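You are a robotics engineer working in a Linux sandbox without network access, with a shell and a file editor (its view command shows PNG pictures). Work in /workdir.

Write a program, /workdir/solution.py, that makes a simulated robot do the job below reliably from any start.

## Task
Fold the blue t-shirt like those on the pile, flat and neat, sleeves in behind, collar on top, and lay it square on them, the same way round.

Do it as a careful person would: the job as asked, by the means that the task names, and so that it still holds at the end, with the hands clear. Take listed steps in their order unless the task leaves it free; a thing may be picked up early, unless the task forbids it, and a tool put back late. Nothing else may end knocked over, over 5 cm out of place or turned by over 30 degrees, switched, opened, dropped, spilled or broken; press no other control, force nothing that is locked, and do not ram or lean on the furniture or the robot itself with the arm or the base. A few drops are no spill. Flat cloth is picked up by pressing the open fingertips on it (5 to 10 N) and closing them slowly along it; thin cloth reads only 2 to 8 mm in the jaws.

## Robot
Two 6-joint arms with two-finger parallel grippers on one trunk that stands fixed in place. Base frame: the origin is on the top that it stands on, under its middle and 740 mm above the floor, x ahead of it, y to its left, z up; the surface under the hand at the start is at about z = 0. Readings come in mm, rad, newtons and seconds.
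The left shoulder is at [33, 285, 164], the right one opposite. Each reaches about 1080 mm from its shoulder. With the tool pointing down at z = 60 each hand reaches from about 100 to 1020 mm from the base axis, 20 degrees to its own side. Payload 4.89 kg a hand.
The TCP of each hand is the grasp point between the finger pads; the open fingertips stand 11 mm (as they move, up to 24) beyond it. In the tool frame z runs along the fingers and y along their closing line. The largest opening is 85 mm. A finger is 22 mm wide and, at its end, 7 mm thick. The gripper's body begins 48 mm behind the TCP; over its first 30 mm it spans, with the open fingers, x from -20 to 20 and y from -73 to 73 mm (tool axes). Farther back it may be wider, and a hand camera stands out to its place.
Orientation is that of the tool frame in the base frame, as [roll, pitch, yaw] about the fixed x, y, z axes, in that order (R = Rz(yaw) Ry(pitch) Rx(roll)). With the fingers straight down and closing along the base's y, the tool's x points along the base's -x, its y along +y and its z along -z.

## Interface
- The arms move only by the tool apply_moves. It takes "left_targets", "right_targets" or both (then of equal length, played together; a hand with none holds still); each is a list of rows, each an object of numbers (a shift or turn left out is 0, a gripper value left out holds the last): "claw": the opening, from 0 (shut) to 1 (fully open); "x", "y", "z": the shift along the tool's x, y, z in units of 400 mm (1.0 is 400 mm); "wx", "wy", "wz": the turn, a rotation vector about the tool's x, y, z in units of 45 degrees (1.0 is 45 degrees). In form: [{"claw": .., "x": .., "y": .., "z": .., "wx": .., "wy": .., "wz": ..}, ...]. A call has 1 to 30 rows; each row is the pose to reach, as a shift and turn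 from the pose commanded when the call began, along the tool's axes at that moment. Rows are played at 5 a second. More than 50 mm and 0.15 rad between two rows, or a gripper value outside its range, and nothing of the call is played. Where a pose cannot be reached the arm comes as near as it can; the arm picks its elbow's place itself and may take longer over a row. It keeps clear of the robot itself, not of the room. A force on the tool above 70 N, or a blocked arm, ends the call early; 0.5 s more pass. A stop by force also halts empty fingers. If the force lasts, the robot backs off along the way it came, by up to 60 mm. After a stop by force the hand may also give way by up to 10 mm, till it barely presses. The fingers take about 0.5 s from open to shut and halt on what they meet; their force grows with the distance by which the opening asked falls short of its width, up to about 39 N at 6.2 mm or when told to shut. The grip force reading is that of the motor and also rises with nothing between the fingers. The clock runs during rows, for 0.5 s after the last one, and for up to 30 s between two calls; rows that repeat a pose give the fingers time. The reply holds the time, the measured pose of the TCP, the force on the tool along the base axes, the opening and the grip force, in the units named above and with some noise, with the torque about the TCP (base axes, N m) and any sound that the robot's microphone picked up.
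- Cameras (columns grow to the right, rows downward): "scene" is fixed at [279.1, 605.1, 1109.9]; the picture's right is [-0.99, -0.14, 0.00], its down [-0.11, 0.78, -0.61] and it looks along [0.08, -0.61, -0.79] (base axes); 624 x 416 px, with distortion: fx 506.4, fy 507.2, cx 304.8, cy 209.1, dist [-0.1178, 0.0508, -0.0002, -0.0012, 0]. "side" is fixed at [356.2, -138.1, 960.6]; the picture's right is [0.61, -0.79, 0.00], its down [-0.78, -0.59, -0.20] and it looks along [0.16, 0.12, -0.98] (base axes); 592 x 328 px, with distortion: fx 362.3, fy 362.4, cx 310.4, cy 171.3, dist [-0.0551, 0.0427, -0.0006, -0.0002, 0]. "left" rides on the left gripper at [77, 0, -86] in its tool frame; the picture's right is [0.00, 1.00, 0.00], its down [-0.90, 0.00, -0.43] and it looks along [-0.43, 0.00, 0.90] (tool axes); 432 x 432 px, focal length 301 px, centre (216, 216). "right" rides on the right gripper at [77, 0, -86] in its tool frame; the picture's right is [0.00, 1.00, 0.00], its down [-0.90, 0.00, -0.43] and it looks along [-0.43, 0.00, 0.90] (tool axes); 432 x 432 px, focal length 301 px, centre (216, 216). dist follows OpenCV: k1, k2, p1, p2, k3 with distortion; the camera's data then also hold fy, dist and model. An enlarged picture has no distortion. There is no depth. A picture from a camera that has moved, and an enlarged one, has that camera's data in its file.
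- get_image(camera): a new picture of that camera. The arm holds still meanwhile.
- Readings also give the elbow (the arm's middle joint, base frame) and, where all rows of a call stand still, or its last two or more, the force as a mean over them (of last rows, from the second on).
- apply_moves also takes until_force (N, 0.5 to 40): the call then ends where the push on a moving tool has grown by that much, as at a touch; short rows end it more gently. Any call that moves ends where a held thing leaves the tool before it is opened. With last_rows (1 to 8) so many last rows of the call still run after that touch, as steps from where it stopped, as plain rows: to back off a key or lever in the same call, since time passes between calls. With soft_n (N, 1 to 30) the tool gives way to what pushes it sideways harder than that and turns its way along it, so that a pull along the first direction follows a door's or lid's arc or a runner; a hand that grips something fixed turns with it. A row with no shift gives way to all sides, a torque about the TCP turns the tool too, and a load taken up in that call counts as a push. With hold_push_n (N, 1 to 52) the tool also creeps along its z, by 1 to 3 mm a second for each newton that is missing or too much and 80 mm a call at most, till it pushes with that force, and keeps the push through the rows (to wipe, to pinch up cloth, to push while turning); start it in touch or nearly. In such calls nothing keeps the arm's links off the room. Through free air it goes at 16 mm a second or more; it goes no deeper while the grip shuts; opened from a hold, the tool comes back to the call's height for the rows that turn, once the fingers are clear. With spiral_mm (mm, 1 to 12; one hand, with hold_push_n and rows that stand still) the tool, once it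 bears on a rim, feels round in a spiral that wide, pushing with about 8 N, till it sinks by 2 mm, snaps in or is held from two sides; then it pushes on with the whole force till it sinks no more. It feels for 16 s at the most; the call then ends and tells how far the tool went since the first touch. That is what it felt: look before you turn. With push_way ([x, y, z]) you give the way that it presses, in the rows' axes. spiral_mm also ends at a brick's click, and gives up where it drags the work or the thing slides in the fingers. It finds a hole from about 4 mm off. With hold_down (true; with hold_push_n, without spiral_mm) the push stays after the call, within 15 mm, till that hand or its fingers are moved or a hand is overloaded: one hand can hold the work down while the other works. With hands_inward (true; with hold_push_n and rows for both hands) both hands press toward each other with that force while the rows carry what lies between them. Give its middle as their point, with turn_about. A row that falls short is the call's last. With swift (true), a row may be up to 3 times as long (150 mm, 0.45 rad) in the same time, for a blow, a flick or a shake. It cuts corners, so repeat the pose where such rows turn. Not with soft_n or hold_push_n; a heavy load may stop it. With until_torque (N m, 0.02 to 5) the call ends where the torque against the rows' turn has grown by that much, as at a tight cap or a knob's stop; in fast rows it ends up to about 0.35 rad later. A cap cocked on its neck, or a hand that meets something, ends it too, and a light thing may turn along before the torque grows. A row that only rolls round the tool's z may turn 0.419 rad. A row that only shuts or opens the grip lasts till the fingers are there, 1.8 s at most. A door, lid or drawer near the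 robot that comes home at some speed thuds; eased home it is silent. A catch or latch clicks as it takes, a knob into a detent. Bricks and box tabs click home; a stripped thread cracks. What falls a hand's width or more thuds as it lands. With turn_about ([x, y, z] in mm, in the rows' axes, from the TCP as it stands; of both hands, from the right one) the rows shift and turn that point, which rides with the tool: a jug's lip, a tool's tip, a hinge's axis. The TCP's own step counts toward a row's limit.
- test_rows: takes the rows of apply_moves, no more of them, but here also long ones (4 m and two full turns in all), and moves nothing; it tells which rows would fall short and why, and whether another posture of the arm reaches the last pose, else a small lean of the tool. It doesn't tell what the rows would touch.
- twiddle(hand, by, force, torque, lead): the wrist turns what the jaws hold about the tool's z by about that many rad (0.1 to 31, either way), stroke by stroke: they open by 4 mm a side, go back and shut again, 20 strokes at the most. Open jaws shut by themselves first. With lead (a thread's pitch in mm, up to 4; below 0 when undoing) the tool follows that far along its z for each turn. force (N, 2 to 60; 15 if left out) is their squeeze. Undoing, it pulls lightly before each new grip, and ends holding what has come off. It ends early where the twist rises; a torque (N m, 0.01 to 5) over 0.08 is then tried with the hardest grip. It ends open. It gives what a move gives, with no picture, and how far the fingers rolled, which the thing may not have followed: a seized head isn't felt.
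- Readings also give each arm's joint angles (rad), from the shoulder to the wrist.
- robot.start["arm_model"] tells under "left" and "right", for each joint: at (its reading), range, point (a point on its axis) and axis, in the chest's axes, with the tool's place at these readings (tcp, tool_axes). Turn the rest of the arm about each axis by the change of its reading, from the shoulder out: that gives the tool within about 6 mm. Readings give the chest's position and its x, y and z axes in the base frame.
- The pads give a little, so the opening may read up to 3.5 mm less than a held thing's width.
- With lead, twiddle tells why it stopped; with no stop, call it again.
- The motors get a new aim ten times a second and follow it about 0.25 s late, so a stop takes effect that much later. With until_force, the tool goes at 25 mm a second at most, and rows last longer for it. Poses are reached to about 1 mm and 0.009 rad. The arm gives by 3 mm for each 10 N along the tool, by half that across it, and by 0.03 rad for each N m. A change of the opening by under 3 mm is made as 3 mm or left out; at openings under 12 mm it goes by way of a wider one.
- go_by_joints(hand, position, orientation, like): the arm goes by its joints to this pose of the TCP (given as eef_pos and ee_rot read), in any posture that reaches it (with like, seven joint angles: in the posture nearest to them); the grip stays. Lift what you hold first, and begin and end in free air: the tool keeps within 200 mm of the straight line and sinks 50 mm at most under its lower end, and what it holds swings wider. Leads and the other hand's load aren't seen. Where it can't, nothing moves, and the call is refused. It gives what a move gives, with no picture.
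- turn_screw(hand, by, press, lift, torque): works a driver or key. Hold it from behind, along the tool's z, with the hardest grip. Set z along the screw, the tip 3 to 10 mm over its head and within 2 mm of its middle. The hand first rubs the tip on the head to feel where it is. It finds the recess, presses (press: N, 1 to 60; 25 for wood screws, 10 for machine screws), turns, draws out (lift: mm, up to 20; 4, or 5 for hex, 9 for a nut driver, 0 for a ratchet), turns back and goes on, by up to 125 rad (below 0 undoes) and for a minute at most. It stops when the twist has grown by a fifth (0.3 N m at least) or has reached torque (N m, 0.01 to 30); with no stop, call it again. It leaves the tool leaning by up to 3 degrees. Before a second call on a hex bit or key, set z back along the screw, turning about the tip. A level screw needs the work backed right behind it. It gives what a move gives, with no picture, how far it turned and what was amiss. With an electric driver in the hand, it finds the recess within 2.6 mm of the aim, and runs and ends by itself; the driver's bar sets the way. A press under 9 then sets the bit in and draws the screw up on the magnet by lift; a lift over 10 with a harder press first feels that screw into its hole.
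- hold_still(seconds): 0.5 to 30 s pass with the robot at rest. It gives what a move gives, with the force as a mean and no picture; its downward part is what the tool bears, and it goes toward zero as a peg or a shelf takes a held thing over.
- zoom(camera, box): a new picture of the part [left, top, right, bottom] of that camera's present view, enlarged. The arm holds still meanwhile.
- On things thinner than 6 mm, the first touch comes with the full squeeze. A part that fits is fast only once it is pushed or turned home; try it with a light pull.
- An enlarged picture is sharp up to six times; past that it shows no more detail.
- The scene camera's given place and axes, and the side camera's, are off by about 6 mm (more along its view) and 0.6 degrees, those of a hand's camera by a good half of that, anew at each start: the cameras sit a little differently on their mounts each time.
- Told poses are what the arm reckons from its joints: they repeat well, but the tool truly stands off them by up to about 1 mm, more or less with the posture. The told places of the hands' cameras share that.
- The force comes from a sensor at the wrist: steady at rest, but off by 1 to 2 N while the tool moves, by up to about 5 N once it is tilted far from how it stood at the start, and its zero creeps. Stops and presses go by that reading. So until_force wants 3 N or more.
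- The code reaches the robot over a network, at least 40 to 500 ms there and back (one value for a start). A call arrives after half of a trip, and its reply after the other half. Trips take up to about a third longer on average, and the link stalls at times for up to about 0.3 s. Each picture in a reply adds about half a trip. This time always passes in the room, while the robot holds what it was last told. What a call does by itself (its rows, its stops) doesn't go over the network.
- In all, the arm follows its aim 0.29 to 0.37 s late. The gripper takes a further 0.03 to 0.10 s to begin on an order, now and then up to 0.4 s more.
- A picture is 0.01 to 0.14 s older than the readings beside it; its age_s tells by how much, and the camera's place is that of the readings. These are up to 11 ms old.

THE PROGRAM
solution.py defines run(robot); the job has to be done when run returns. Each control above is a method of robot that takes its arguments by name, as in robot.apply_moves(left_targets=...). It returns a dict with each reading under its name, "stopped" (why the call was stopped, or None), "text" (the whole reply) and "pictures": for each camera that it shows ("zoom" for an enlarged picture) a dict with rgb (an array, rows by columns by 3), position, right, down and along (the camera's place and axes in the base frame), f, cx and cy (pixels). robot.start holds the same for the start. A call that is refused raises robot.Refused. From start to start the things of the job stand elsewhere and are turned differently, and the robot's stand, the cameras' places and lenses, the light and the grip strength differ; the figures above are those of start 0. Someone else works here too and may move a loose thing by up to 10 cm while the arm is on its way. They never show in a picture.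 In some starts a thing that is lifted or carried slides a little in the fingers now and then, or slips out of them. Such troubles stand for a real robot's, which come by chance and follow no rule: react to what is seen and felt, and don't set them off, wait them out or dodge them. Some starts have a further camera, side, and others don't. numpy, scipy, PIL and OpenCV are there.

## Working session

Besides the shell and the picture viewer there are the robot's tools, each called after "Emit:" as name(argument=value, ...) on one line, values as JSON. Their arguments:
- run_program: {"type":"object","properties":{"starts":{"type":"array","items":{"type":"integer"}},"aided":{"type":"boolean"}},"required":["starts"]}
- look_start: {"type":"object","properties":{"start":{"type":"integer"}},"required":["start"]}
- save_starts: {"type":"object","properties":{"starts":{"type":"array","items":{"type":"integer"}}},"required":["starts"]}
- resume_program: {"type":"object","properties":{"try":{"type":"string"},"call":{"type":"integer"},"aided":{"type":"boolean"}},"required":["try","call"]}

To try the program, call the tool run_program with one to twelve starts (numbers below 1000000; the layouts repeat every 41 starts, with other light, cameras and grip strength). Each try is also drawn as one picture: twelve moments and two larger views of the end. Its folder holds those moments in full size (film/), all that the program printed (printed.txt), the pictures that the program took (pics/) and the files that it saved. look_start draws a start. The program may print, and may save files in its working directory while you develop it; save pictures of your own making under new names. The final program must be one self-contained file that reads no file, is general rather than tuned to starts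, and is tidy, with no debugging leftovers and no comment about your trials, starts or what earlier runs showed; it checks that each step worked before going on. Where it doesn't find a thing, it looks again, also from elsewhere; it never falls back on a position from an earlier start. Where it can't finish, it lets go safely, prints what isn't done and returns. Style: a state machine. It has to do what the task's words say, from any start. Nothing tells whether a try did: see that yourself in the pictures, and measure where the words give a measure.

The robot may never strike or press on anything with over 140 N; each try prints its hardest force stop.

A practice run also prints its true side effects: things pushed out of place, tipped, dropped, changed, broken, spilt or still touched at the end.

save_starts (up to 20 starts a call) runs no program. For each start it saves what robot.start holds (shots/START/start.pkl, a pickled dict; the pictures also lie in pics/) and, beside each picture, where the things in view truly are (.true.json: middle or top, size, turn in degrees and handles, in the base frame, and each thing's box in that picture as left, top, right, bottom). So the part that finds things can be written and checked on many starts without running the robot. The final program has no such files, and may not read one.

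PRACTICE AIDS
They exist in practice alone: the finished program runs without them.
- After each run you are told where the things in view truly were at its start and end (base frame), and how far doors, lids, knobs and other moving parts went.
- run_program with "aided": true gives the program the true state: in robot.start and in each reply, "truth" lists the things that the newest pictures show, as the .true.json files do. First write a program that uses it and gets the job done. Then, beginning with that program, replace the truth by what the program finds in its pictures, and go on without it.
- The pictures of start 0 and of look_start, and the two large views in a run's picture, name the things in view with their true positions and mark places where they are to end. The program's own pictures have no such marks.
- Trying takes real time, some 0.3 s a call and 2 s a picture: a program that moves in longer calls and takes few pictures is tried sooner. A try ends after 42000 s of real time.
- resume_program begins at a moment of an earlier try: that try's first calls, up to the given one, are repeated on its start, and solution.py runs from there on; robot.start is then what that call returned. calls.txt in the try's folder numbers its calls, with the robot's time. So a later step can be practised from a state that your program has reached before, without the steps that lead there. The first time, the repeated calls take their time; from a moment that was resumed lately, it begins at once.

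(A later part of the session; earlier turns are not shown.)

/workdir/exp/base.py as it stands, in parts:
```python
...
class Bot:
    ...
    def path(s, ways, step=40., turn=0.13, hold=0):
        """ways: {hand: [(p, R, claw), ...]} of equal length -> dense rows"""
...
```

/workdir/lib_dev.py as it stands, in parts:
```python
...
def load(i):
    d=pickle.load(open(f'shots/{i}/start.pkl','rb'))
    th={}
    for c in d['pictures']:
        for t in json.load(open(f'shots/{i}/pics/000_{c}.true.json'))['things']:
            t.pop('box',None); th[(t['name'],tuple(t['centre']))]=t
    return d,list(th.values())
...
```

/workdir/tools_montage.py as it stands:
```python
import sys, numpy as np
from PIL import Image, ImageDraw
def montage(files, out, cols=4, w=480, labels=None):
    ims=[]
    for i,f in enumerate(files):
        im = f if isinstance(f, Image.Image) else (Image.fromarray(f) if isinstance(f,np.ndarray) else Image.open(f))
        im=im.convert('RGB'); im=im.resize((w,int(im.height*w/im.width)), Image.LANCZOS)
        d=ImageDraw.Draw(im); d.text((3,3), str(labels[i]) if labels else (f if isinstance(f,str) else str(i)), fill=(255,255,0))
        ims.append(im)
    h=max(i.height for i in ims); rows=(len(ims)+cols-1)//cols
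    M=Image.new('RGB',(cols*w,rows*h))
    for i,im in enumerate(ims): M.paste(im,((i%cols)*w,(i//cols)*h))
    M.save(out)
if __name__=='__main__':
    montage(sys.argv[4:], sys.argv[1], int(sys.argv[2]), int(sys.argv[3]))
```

```bash
cd /workdir && python3 - <<'E'
from lib_dev import *
d,t=load(0)
for k,v in d.items():
    if k=='pictures': 
        for c,p in v.items(): print(c,{a:(b if a!='rgb' else b.shape) for a,b in p.items()})
    else: print(k,str(v)[:1500])
for x in t: print(x)
E
cat runs/017_start0/printed.txt | head -80; cat runs/017_start0/calls.txt | cut -c1-200 | tail -60; ls runs/017_start0
```

```text
stopped None
text t: 0.0
left_eef_pos: [593.8, 175.4, 254.5]
left_ee_rot: [3.14, 0.0, 3.14]
left_ft_force: [0.0, 0.0, 0.0]
left_ft_torque: [0.0, 0.0, 0.0]
left_opening: 85.0
left_grip_force: 0.1
left_joint angles: [0.201, 0.209, 0.0, 1.574, 1.785, 1.573, 0.199]
left_elbow: [145.0, 395.1, 579.9]
right_eef_pos: [659.7, -255.5, 272.5]
right_ee_rot: [-3.142, 0.0, 3.141]
right_ft_force: [0.0, 0.0, 0.0]
right_ft_torque: [0.0, 0.0, 0.0]
right_opening: 85.0
right_grip_force: 0.1
right_joint angles: [0.051, 0.284, 0.0, 1.433, 1.717, 1.571, 0.051]
right_elbow: [178.8, -406.9, 572.1]
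chest position: [0.1, 0.1, 164.1]
chest axes: [[1.0, -0.0002, 0.0], [0.0002, 1.0, 0.0], [0.0, 0.0, 1.0]]
t 0.0
left_eef_pos [593.8, 175.4, 254.5]
left_ee_rot [3.14, 0.0, 3.14]
left_ft_force [0.0, 0.0, 0.0]
left_ft_torque [0.0, 0.0, 0.0]
left_opening 85.0
left_grip_force 0.1
left_joint angles [0.201, 0.209, 0.0, 1.574, 1.785, 1.573, 0.199]
left_elbow [145.0, 395.1, 579.9]
right_eef_pos [659.7, -255.5, 272.5]
right_ee_rot [-3.142, 0.0, 3.141]
right_ft_force [0.0, 0.0, 0.0]
right_ft_torque [0.0, 0.0, 0.0]
right_opening 85.0
right_grip_force 0.1
right_joint angles [0.051, 0.284, 0.0, 1.433, 1.717, 1.571, 0.051]
right_elbow [178.8, -406.9, 572.1]
chest position [0.1, 0.1, 164.1]
chest axes [[1.0, -0.0002, 0.0], [0.0002, 1.0, 0.0], [0.0, 0.0, 1.0]]
scene {'position': array([ 279.1,  605.1, 1109.9]), 'right': array([-0.9904, -0.1379,  0.    ]), 'down': array([-0.1088,  0.7812, -0.6147]), 'along': array([ 0.0848, -0.6089, -0.7887]), 'f': 506.4, 'cx': 304.8, 'cy': 209.1, 'fy': 507.2, 'dist': array([-0.1178,  0.0508, -0.0002, -0.0012,  0.    ]), 'model': 'radial', 'age_s': 0.106, 'rgb': (416, 624, 3)}
right {'position': array([ 582.5, -254.4,  359. ]), 'right': array([-2.e-04,  1.e+00,  6.e-04]), 'down': array([ 9.023e-01, -1.000e-04,  4.312e-01]), 'along': array([ 4.312e-01,  6.000e-04, -9.023e-01]), 'f': 301.0, 'cx': 216.0, 'cy': 216.0, 'age_s': 0.11, 'rgb': (432, 432, 3)}
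left {'position': array([517.2, 176.3, 340.8]), 'right': array([4.0e-04, 1.0e+00, 2.6e-03]), 'down': array([ 0.9021, -0.0015,  0.4315]), 'along': array([ 0.4315,  0.0022, -0.9021]), 'f': 301.0, 'cx': 216.0, 'cy': 216.0, 'age_s': 0.119, 'rgb': (432, 432, 3)}
side {'position': array([ 356.2, -138.1,  960.6]), 'right': array([ 0.6075, -0.7943,  0.    ]), 'down': array([-0.7778, -0.5949, -0.2031]), 'along': array([ 0.1613,  0.1234, -0.9792]), 'f': 362.3, 'cx': 310.4, 'cy': 171.3, 'fy': 362.4, 'dist': array([-0.0551,  0.0427, -0.0006, -0.0002,  0.    ]), 'model': 'radial', 'age_s': 0.115, 'rgb': (328, 592, 3)}
arm_model {'left': {'at': [0.20019, 0.20996, 0.0, 1.57464, 1.78495, 1.57272, 0.19914], 'range': [[-2.96706, 2.96706], [-1.65806, 1.95477], [0.0, 0.0], [0.03491, 2.86234], [-1.15192, 4.76475], [-2.96706, 2.96706], [-3.05433, 3.05433]], 'point': [[60.0, 420.0, 0.0], [32.6, 284.8, 0.0], [32.6, 284.8, 0.0], [145.4, 395.5, 415.7], [520.8, 319.4, 332.5], [495.6, 194.9, 332.5], [593.7, 175.2, 232.6]], 'axis': [[0.0, 0.0, -1.0], [0.1989, 0.98, 0.0], [0.0, 0.0, 0.0], [0.1989, 0.98, 0.0], [-0.1989, -0.98, 0.0], [0.98, -0.1989, 0.0005], [-0.0009, -0.0018, 1.0]], 'slides': [False, False, False, False, False, False, False], 'tcp': [593.8, 175.4, 90.6], 'tool_axes': [[-1.0, 0.001, -0.0009], [0.001, 1.0, 0.0018], [0.0009, 0.0018, -1.0]]}, 'right': {'at': [0.05079, 0.28449, 0.0, 1.43309, 1.7181, 1.57062, 0.05131], 'range': [[-2.96706, 2.96706], [-1.65806, 1.95477], [0.0, 0.0], [0.03491, 2.86234], [-1.15192, 4.76475], [-2.96706, 2.96706], [-3.05433, 3.05433]], 'point': [[60.0, -420.0, 0.0], [53.0, -282.2, 0.0], [53.0, -282.2, 0.0], [178.8, -407.0, 407.9], [566.1, -387.3, 350.6], [559.6, -260.4, 350.6], [659.6, -255.3, 250.6]], 'axis': [[0.0, 0.0, 1.0], [-0.0507, 0.9987, 0.0], [0.0, 0.0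, 0.0], [-0.0507, 0.9987, 0.0], [0.0507, -0.9987, 0.0], [-0.9987, -0.0507, -0.0005], [0.0005, 0.0001, -1.0]], 'slides': [False, False, False, False, False, False, False], 'tcp': [659.6, -255.3, 108.6], 'tool_axes': [[-1.0, 0.0006, -0.0005], [0.0006, 1.0, 0.0001], [0.0005, 0.0001, -1.0]]}}
{'name': 'blue t-shirt', 'centre': [446.0, 24.0, 2.0], 'corners': [[703.0, 128.0, 3.0], [199.0, 149.0, 3.0], [270.0, -200.0, 2.0], [603.0, -214.0, 2.0]], 'top_z': 8.0, 'own_corners': [[603.0, -214.0, 2.0], [270.0, -200.0, 2.0], [199.0, 149.0, 3.0], [703.0, 128.0, 3.0]], 'lies_open': 1.0, 'neck': [455.0, 227.0, 2.0]}
{'name': 'folded blue t-shirt', 'centre': [324.0, -409.0, 52.0], 'size': [189.0, 229.0, 21.0], 'yaw': -92.0, 'tilt': 0, 'foot_top_z': [42.0, 62.0]}
{'name': 'folded blue t-shirt', 'centre': [330.0, -404.0, 31.0], 'size': [189.0, 229.0, 21.0], 'yaw': -90.0, 'tilt': 0, 'foot_top_z': [18.0, 43.0]}
[1] pre t=74.6 wall=2 stop=None pics=[]
     left [518.9, -140.6, 200.7] F [-0.1, -0.6, 0.4] open 39.9 0.2 q [0.696, 0.569, 0.0, 1.204, 1.768, 1.566, 0.696]
     right [339.9, -199.7, 199.9] F [0.4, -0.2, 0.5] open 39.9 0.0 q [0.281, -0.339, 0.0, 2.229, 1.887, 1.571, 0.283]
     truth {'name': 'blue t-shirt', 'centre': [440.0, -95.0, 14.0], 'corners': [[533.0, -210.0, 2.0], [530.0, 2.0, 11.0], [352.0, -4.0, 12.0], [339.0, -200.0, 13.0]], 'top_z': 40.0, 'own_corners': [[475.0, -206.0, 17.0], [382.0, -195.0, 17.0], [383.0, -114.0, 10.0], [467.0, -105.0, 6.0]], 'lies_open': 0.28, 'neck': [461.0, -195.0, 13.0]}
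[2] over t=76.1 wall=3 stop=None pics=[]
     left [524.0, -187.9, 87.9] F [0.6, -0.7, -0.1] open 45.8 0.1 q [0.728, 0.878, 0.0, 0.923, 1.571, 1.522, 0.719]
     right [355.0, -180.4, 88.8] F [-0.9, 0.1, 0.3] open 45.8 0.0 q [0.283, -0.175, 0.0, 2.529, 2.559, 1.515, 0.316]
     truth {'name': 'blue t-shirt', 'centre': [440.0, -95.0, 14.0], 'corners': [[533.0, -210.0, 2.0], [530.0, 2.0, 11.0], [352.0, -4.0, 12.0], [339.0, -200.0, 13.0]], 'top_z': 40.0, 'own_corners': [[475.0, -206.0, 17.0], [382.0, -195.0, 17.0], [383.0, -114.0, 10.0], [467.0, -105.0, 6.0]], 'lies_open': 0.28, 'neck': [461.0, -195.0, 13.0]}
[3] down t=77.6 wall=13 stop=None pics=[]
     left [523.4, -188.0, 29.7] F [-0.4, -0.6, 1.7] open 45.8 0.0 q [0.728, 0.923, 0.0, 0.99, 1.684, 1.522, 0.712]
     right [355.3, -180.4, 30.0] F [-0.2, -0.2, 1.4] open 45.8 0.0 q [0.283, 0.03, 0.0, 2.602, 2.834, 1.513, 0.314]
     truth {'name': 'blue t-shirt', 'centre': [440.0, -96.0, 13.0], 'corners': [[535.0, -209.0, 1.0], [530.0, 2.0, 11.0], [352.0, -4.0, 12.0], [338.0, -200.0, 10.0]], 'top_z': 40.0, 'own_corners': [[476.0, -207.0, 17.0], [381.0, -194.0, 17.0], [383.0, -114.0, 9.0], [467.0, -105.0, 6.0]], 'lies_open': 0.28, 'neck': [460.0, -195.0, 13.0]}
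[4] press t=79.2 wall=41 stop=None pics=[]
     left [522.7, -188.6, 28.7] F [0.3, -0.8, 5.7] open 46.5 0.8 q [0.73, 0.923, 0.0, 0.995, 1.691, 1.522, 0.714]
     right [355.7, -180.3, 27.7] F [0.1, -0.9, 3.5] open 45.8 0.9 q [0.281, 0.04, 0.0, 2.606, 2.85, 1.513, 0.314]
     truth {'name': 'blue t-shirt', 'centre': [440.0, -96.0, 13.0], 'corners': [[535.0, -209.0, 1.0], [530.0, 2.0, 12.0], [352.0, -4.0, 13.0], [337.0, -199.0, 10.0]], 'top_z': 40.0, 'own_corners': [[476.0, -207.0, 17.0], [381.0, -194.0, 17.0], [383.0, -114.0, 9.0], [467.0, -105.0, 6.0]], 'lies_open': 0.28, 'neck': [460.0, -196.0, 13.0]}
torque [[0.13, -0.06, -0.02], [0.12, -0.01, -0.01]]
[5] pinch t=86.5 wall=226 stop=None pics=[]
     left [523.3, -171.8, 31.2] F [-1.3, -2.5, 7.0] open 5.9 21.4 q [0.738, 0.956, 0.0, 0.918, 1.557, 1.606, 0.754]
     right [356.7, -162.9, 28.9] F [-0.4, -1.2, 6.8] open 7.3 26.6 q [0.237, 0.056, 0.0, 2.63, 2.923, 1.381, 0.3]
     truth {'name': 'blue t-shirt', 'centre': [441.0, -94.0, 13.0], 'corners': [[538.0, -174.0, 19.0], [531.0, 0.0, 11.0], [352.0, -5.0, 13.0], [339.0, -160.0, 4.0]], 'top_z': 49.0, 'own_corners': [[495.0, -187.0, 22.0], [375.0, -172.0, 10.0], [384.0, -112.0, 10.0], [467.0, -105.0, 5.0]], 'lies_open': 0.25, 'neck': [466.0, -183.0, 29.0]}
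torque [[0.25, 0.02, -0.07], [0.07, -0.05, -0.03]]
[6] image left wall=233
[7] image right wall=244
[8] test t=89.2 wall=297 stop=None pics=[]
     left [523.5, -164.5, 79.9] F [-0.4, -0.9, -1.9] open 5.2 38.9 q [0.733, 0.906, 0.0, 0.883, 1.466, 1.613, 0.75]
     right [354.3, -156.4, 81.2] F [-0.1, 0.0, -0.3] open 6.6 25.7 q [0.267, -0.133, 0.0, 2.557, 2.656, 1.395, 0.328]
     truth {'name': 'blue t-shirt', 'centre': [439.0, -91.0, 28.0], 'corners': [[539.0, -166.0, 67.0], [528.0, 0.0, 10.0], [350.0, -5.0, 12.0], [338.0, -153.0, 64.0]], 'top_z': 101.0, 'own_corners': [[494.0, -179.0, 69.0], [373.0, -166.0, 62.0], [382.0, -113.0, 25.0], [464.0, -106.0, 12.0]], 'lies_open': 0.24, 'neck': [466.0, -174.0, 79.0]}
[9] image left wall=304
[10] image right wall=313
[11] lift t=92.9 wall=382 stop=None pics=[]
     left [524.8, -107.9, 282.2] F [-0.3, -0.9, -1.3] open 5.2 38.7 q [0.677, 0.738, 0.0, 0.667, 1.091, 1.627, 0.695]
     right [355.6, -100.6, 281.8] F [-0.2, -0.2, 0.0] open 6.6 25.7 q [0.428, -0.342, 0.0, 2.114, 2.04, 1.431, 0.487]
     truth {'name': 'blue t-shirt', 'centre': [438.0, -84.0, 187.0], 'corners': [[541.0, -110.0, 269.0], [523.0, -43.0, 120.0], [350.0, -41.0, 118.0], [343.0, -102.0, 251.0]], 'top_z': 302.0, 'own_corners': [[493.0, -122.0, 271.0], [375.0, -110.0, 263.0], [385.0, -89.0, 208.0], [462.0, -103.0, 188.0]], 'lies_open': 0.1, 'neck': [468.0, -118.0, 281.0]}
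[12] image left wall=388
[13] image right wall=396
[14] carry t=99.2 wall=526 stop=None pics=[]
     left [237.4, -319.9, 280.3] F [2.3, -2.1, -1.3] open 4.5 39.1 q [1.014, 0.621, 0.0, 0.963, 1.504, 1.114, 2.522]
     right [223.7, -489.3, 278.0] F [1.2, 0.8, -0.2] open 6.3 24.4 q [-0.799, -0.412, 0.0, 2.054, 1.012, 1.843, -2.136]
     truth {'name': 'blue t-shirt', 'centre': [221.0, -406.0, 188.0], 'corners': [[269.0, -333.0, 138.0], [223.0, -302.0, 236.0], [170.0, -481.0, 126.0], [211.0, -504.0, 263.0]], 'top_z': 294.0, 'own_corners': [[247.0, -355.0, 263.0], [228.0, -468.0, 258.0], [215.0, -455.0, 205.0], [236.0, -386.0, 192.0]], 'lies_open': 0.09, 'neck': [243.0, -376.0, 275.0]}
[15] image left wall=533
[16] image right wall=541
[17] lay t=101.2 wall=572 stop=None pics=[]
     left [238.4, -320.4, 266.9] F [4.5, -2.1, 1.1] open 4.9 38.8 q [1.012, 0.625, 0.0, 0.991, 1.538, 1.114, 2.52]
     right [222.8, -488.8, 258.0] F [1.1, 1.0, 0.2] open 6.3 24.4 q [-0.803, -0.407, 0.0, 2.103, 1.059, 1.841, -2.14]
     truth {'name': 'blue t-shirt', 'centre': [223.0, -403.0, 172.0], 'corners': [[270.0, -325.0, 125.0], [226.0, -302.0, 225.0], [176.0, -477.0, 105.0], [210.0, -503.0, 243.0]], 'top_z': 272.0, 'own_corners': [[248.0, -356.0, 250.0], [227.0, -468.0, 239.0], [217.0, -451.0, 185.0], [242.0, -387.0, 175.0]], 'lies_open': 0.08, 'neck': [245.0, -377.0, 257.0]}
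[18] image left wall=578
[19] image right wall=588
[20] lay t=105.1 wall=678 stop=None pics=[]
     left [392.3, -324.9, 94.8] F [-1.6, -1.3, 5.1] open 4.5 38.8 q [0.89, 0.85, 0.0, 1.028, 1.855, 1.248, 2.395]
     right [375.1, -495.3, 94.5] F [0.0, 1.2, 2.7] open 5.9 23.1 q [-0.67, -0.108, 0.0, 2.309, 1.897, 1.56, -2.135]
     truth {'name': 'blue t-shirt', 'centre': [306.0, -406.0, 77.0], 'corners': [[397.0, -310.0, 79.0], [227.0, -311.0, 71.0], [207.0, -490.0, 76.0], [369.0, -510.0, 76.0]], 'top_z': 112.0, 'own_corners': [[407.0, -363.0, 74.0], [386.0, -476.0, 81.0], [321.0, -453.0, 70.0], [301.0, -402.0, 71.0]], 'lies_open': 0.25, 'neck': [397.0, -382.0, 92.0]}
[21] image left wall=686
[22] image right wall=696
[23] unpinch t=108.8 wall=755 stop=None pics=[]
     left [413.5, -325.6, 173.4] F [1.0, -0.8, -1.3] open 44.4 0.0 q [0.871, 0.833, 0.0, 0.853, 1.66, 1.251, 2.375]
     right [394.7, -495.4, 173.6] F [0.0, -0.1, -0.2] open 45.1 0.1 q [-0.642, -0.176, 0.0, 2.135, 1.662, 1.545, -2.103]
     truth {'name': 'blue t-shirt', 'centre': [306.0, -406.0, 77.0], 'corners': [[405.0, -314.0, 78.0], [226.0, -310.0, 69.0], [207.0, -489.0, 75.0], [389.0, -507.0, 69.0]], 'top_z': 100.0, 'own_corners': [[411.0, -369.0, 73.0], [402.0, -469.0, 78.0], [321.0, -453.0, 71.0], [301.0, -402.0, 70.0]], 'lies_open': 0.27, 'neck': [406.0, -386.0, 81.0]}
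[24] image left wall=755
[25] image right wall=756
[26] view t=111.7 wall=757 stop=None pics=[]
     left [412.3, -75.4, 233.0] F [1.3, -1.1, -0.9] open 85.0 0.1 q [0.606, 0.281, 0.0, 1.545, 1.717, 1.267, 2.101]
     right [394.7, -495.4, 173.6] F [0.1, -0.1, -0.2] open 45.1 0.0 q [-0.642, -0.175, 0.0, 2.133, 1.658, 1.545, -2.103]
     truth {'name': 'blue t-shirt', 'centre': [306.0, -406.0, 77.0], 'corners': [[405.0, -314.0, 78.0], [226.0, -310.0, 69.0], [207.0, -489.0, 75.0], [389.0, -507.0, 69.0]], 'top_z': 100.0, 'own_corners': [[411.0, -369.0, 73.0], [402.0, -469.0, 78.0], [321.0, -453.0, 71.0], [301.0, -402.0, 70.0]], 'lies_open': 0.27, 'neck': [406.0, -386.0, 81.0]}
[27] view t=115.0 wall=760 stop=None pics=[]
     left [325.9, -147.2, 110.1] F [1.5, -0.3, -1.7] open 85.0 0.1 q [0.586, 0.719, 0.0, 2.225, 3.981, 0.661, 2.702]
     right [385.4, -409.8, 262.1] F [0.4, 0.0, -0.1] open 85.0 0.0 q [-0.291, -0.171, 0.0, 1.897, 1.307, 1.698, -0.267]
     truth {'name': 'blue t-shirt', 'centre': [306.0, -406.0, 77.0], 'corners': [[405.0, -314.0, 78.0], [226.0, -310.0, 69.0], [207.0, -489.0, 75.0], [389.0, -507.0, 69.0]], 'top_z': 100.0, 'own_corners': [[411.0, -369.0, 73.0], [402.0, -469.0, 78.0], [321.0, -453.0, 71.0], [301.0, -402.0, 70.0]], 'lies_open': 0.27, 'neck': [406.0, -386.0, 81.0]}
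[28] image right wall=761
[29] image left wall=761
10 17.7 s get_image
11 18.0 s get_image
12 22.1 s apply_moves
13 22.4 s get_image
14 26.1 s apply_moves
15 27.8 s apply_moves
16 31.8 s apply_moves
17 32.0 s get_image
18 32.4 s get_image
19 36.2 s apply_moves
20 36.5 s get_image
21 36.9 s get_image
22 40.1 s apply_moves
23 40.4 s get_image
24 40.8 s get_image
25 44.4 s apply_moves
26 44.6 s get_image
27 47.1 s apply_moves
28 49.2 s apply_moves
29 51.0 s apply_moves
30 52.3 s apply_moves
31 60.0 s apply_moves
32 60.3 s get_image
33 60.6 s get_image
34 66.1 s apply_moves
35 66.4 s get_image
36 66.8 s get_image
37 70.2 s apply_moves
38 72.5 s apply_moves
39 72.7 s get_image
40 74.6 s apply_moves
41 76.1 s apply_moves
42 77.6 s apply_moves
43 79.2 s apply_moves
44 86.5 s apply_moves
45 86.7 s get_image
46 87.1 s get_image
47 89.2 s apply_moves
48 89.5 s get_image
49 89.9 s get_image
50 92.9 s apply_moves
51 93.2 s get_image
52 93.6 s get_image
53 99.2 s apply_moves
54 99.5 s get_image
55 99.8 s get_image
56 101.2 s apply_moves
57 101.5 s get_image
58 101.9 s get_image
59 105.1 s apply_moves
60 105.4 s get_image
61 105.8 s get_image
62 108.8 s apply_moves
63 109.1 s get_image
64 109.5 s get_image
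65 111.7 s apply_moves
66 115.0 s apply_moves
67 115.3 s get_image
68 115.7 s get_image
69 116.0 s zoom
calls.txt
film
film.png
pics
printed.txt
solution.py
```

View /workdir/start0/pics/000_scene.png

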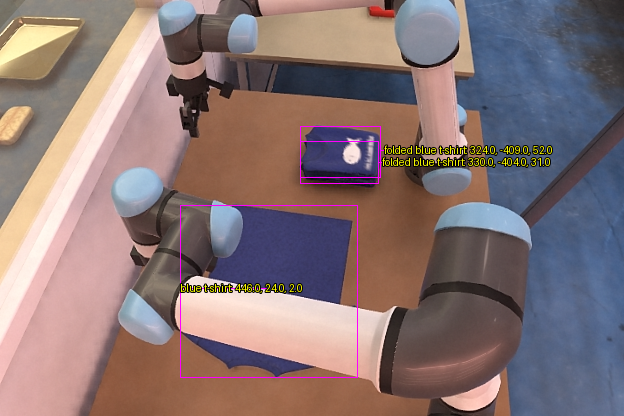

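```bash
cd /workdir && ls runs/017_start0/pics | grep png | tr '\n' ' '; echo; ls runs/006_start0/pics | grep png | tr '\n' ' '; echo; ls runs/015_start0/pics | grep png | tr '\n' ' '; ls runs/005_start0/pics | grep png | tr '\n' ' '; python3 tools_montage.py tmp/m1.png 4 432 $(ls runs/017_start0/pics/*.png | tail -8)
```

```text
053_left.png 061_left.png 062_right.png 064_left.png 065_right.png 068_left.png 069_right.png 072_left.png 073_right.png 075_left.png 076_right.png 079_left.png 080_right.png 082_left.png 083_right.png 087_right.png 088_left.png 089_zoom.png 
000_left.png 000_right.png 000_scene.png 000_side.png 005_left.png 006_right.png 009_left.png 010_right.png 012_left.png 013_right.png 016_left.png 021_left.png 022_right.png 025_left.png 026_right.png 028_left.png 029_right.png 032_left.png 
034_left.png 042_left.png 043_right.png 046_left.png 047_right.png 051_left.png 053_left.png 000_left.png 000_right.png 000_scene.png 000_side.png 002_left.png 003_right.png 009_left.png 010_right.png 012_left.png 013_right.png 014_side.png 
```

View /workdir/tmp/m1.png

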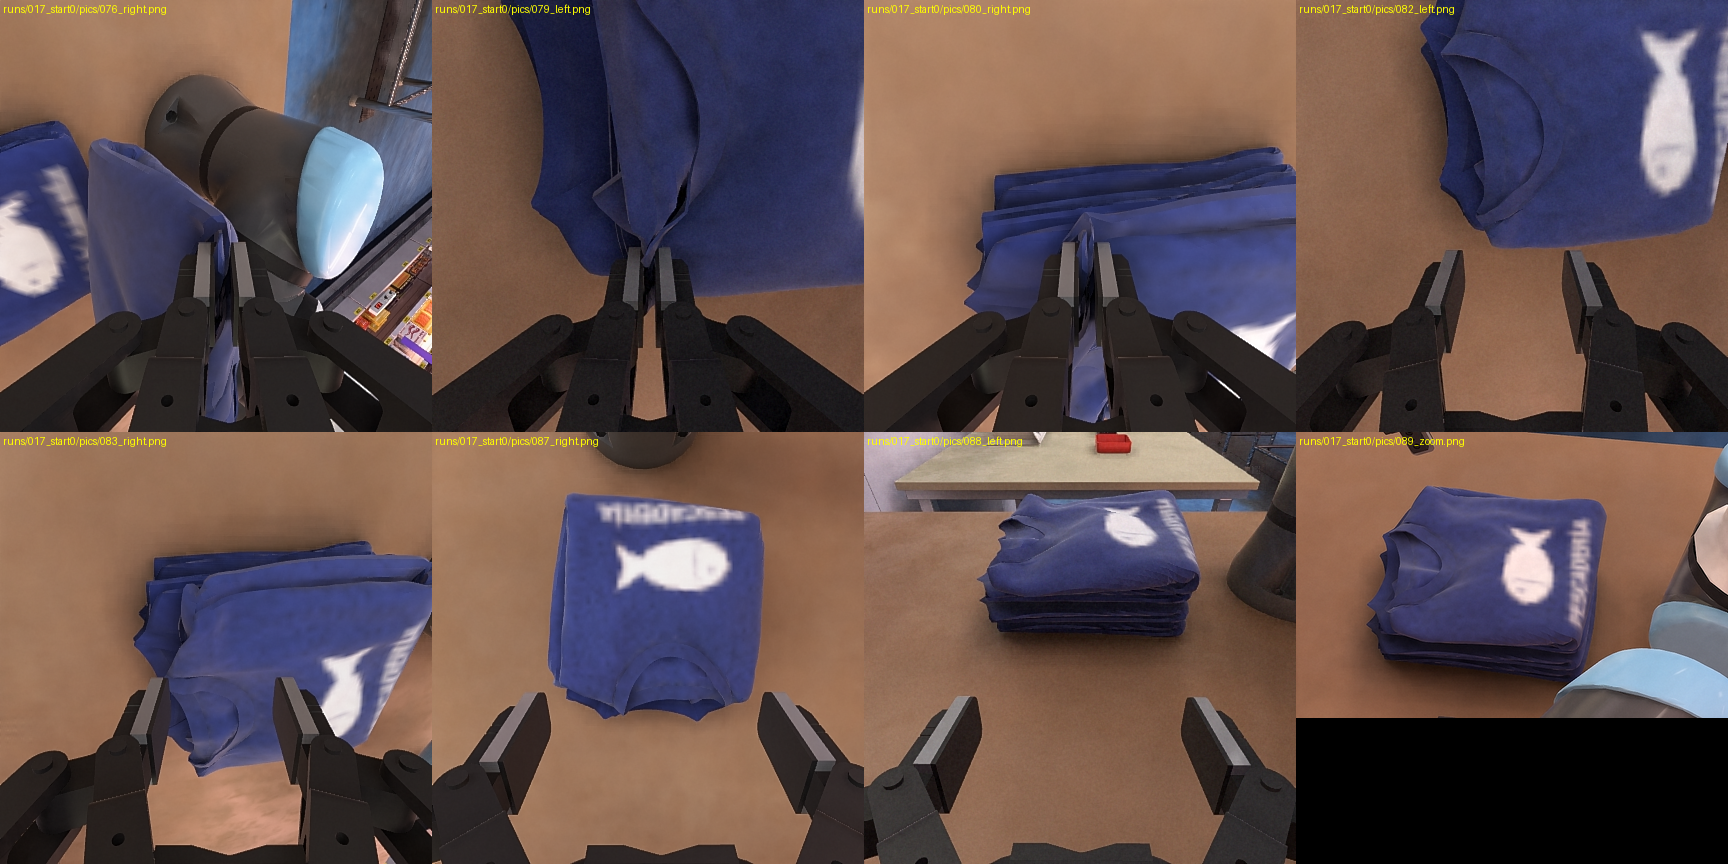

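```bash
cd /workdir && cat > tmp/fing.py <<'E'
import sys; sys.path.insert(0,'.')
from lib_dev import *
import os
ids=sorted(int(i) for i in os.listdir('shots'))
tiles=[]
for i in ids[:24]:
    d,t=load(i)
    for h in ('left','right'):
        im=d['pictures'][h]['rgb']
        a=np.hstack([im[240:300,80:140],im[240:300,292:352]])
        a=cv2.resize(a,None,fx=2,fy=2,interpolation=cv2.INTER_NEAREST).copy()
        cv2.drawMarker(a,((106-80)*2,(262-240)*2),(0,255,0),0,8); cv2.drawMarker(a,((326-292+60)*2,(262-240)*2),(0,255,0),0,8)
        tiles.append(a)
rows=[np.hstack(tiles[k:k+6]) for k in range(0,48,6)]
Image.fromarray(np.vstack(rows)).save('tmp/m1.png')
for i in ids[:6]+[7,11,32]:
    d,t=load(i); print(i,d['chest position'],d['chest axes'][0],d['arm_model']['left']['point'][0],d['arm_model']['right']['point'][0], d['left_eef_pos'], d['right_eef_pos'], {c:np.round(p['position']) for c,p in d['pictures'].items() if c in('scene','side')})
E
python3 tmp/fing.py
```

```text
0 [0.1, 0.1, 164.1] [1.0, -0.0002, 0.0] [60.0, 420.0, 0.0] [60.0, -420.0, 0.0] [593.8, 175.4, 254.5] [659.7, -255.5, 272.5] {'scene': array([ 279.,  605., 1110.]), 'side': array([ 356., -138.,  961.])}
1 [-0.1, 0.3, 164.0] [1.0, -0.0002, 0.0] [60.0, 420.0, 0.0] [60.0, -420.0, 0.0] [539.6, 153.9, 301.1] [588.1, -271.9, 342.4] {'scene': array([ 357., -662.,  689.]), 'side': array([ 175., -146.,  939.])}
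2 [-0.1, -0.1, 163.9] [1.0, -0.0002, 0.0] [60.0, 420.0, 0.0] [60.0, -420.0, 0.0] [549.6, 112.7, 271.6] [553.3, -379.4, 336.5] {'scene': array([ 120., -505.,  820.]), 'side': array([ 230.,  -47., 1300.])}
3 [0.1, -0.1, 163.9] [1.0, -0.0002, 0.0] [60.0, 420.0, 0.0] [60.0, -420.0, 0.0] [526.9, 192.5, 267.6] [498.4, -256.4, 339.6] {'scene': array([ 724., -424.,  708.]), 'side': array([221., 117., 918.])}
4 [0.0, 0.2, 164.2] [1.0, -0.0002, 0.0] [60.0, 420.0, 0.0] [60.0, -420.0, 0.0] [579.5, 199.3, 268.3] [595.9, -252.7, 245.8] {'scene': array([ 171., -171.,  905.]), 'side': array([ -72., -342., 1595.])}
5 [0.2, -0.0, 164.0] [1.0, -0.0002, 0.0] [60.0, 420.0, 0.0] [60.0, -420.0, 0.0] [533.0, 174.4, 293.2] [539.4, -346.7, 291.8] {'scene': array([768., 242., 756.]), 'side': array([132., -41., 913.])}
7 [-0.2, 0.0, 164.0] [1.0, 0.0002, 0.0] [60.0, 420.0, 0.0] [60.0, -420.0, 0.0] [671.7, 335.6, 248.8] [489.9, -274.9, 262.8] {'scene': array([  44., -409.,  825.]), 'side': array([ 127.,   16., 1380.])}
11 [0.0, 0.1, 164.1] [1.0, 0.0004, 0.0] [60.0, 420.0, 0.0] [60.0, -420.0, 0.0] [502.0, 250.7, 335.5] [654.4, -277.8, 294.6] {'scene': array([ -59.,  456., 1160.]), 'side': array([ 342., -112., 1035.])}
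32 [0.1, -0.1, 164.0] [1.0, -0.0002, 0.0] [60.0, 420.0, 0.0] [60.0, -420.0, 0.0] [525.3, 437.2, 326.3] [473.3, -35.5, 293.5] {'scene': array([224., 885., 558.]), 'side': array([ 73., 253., 924.])}
```

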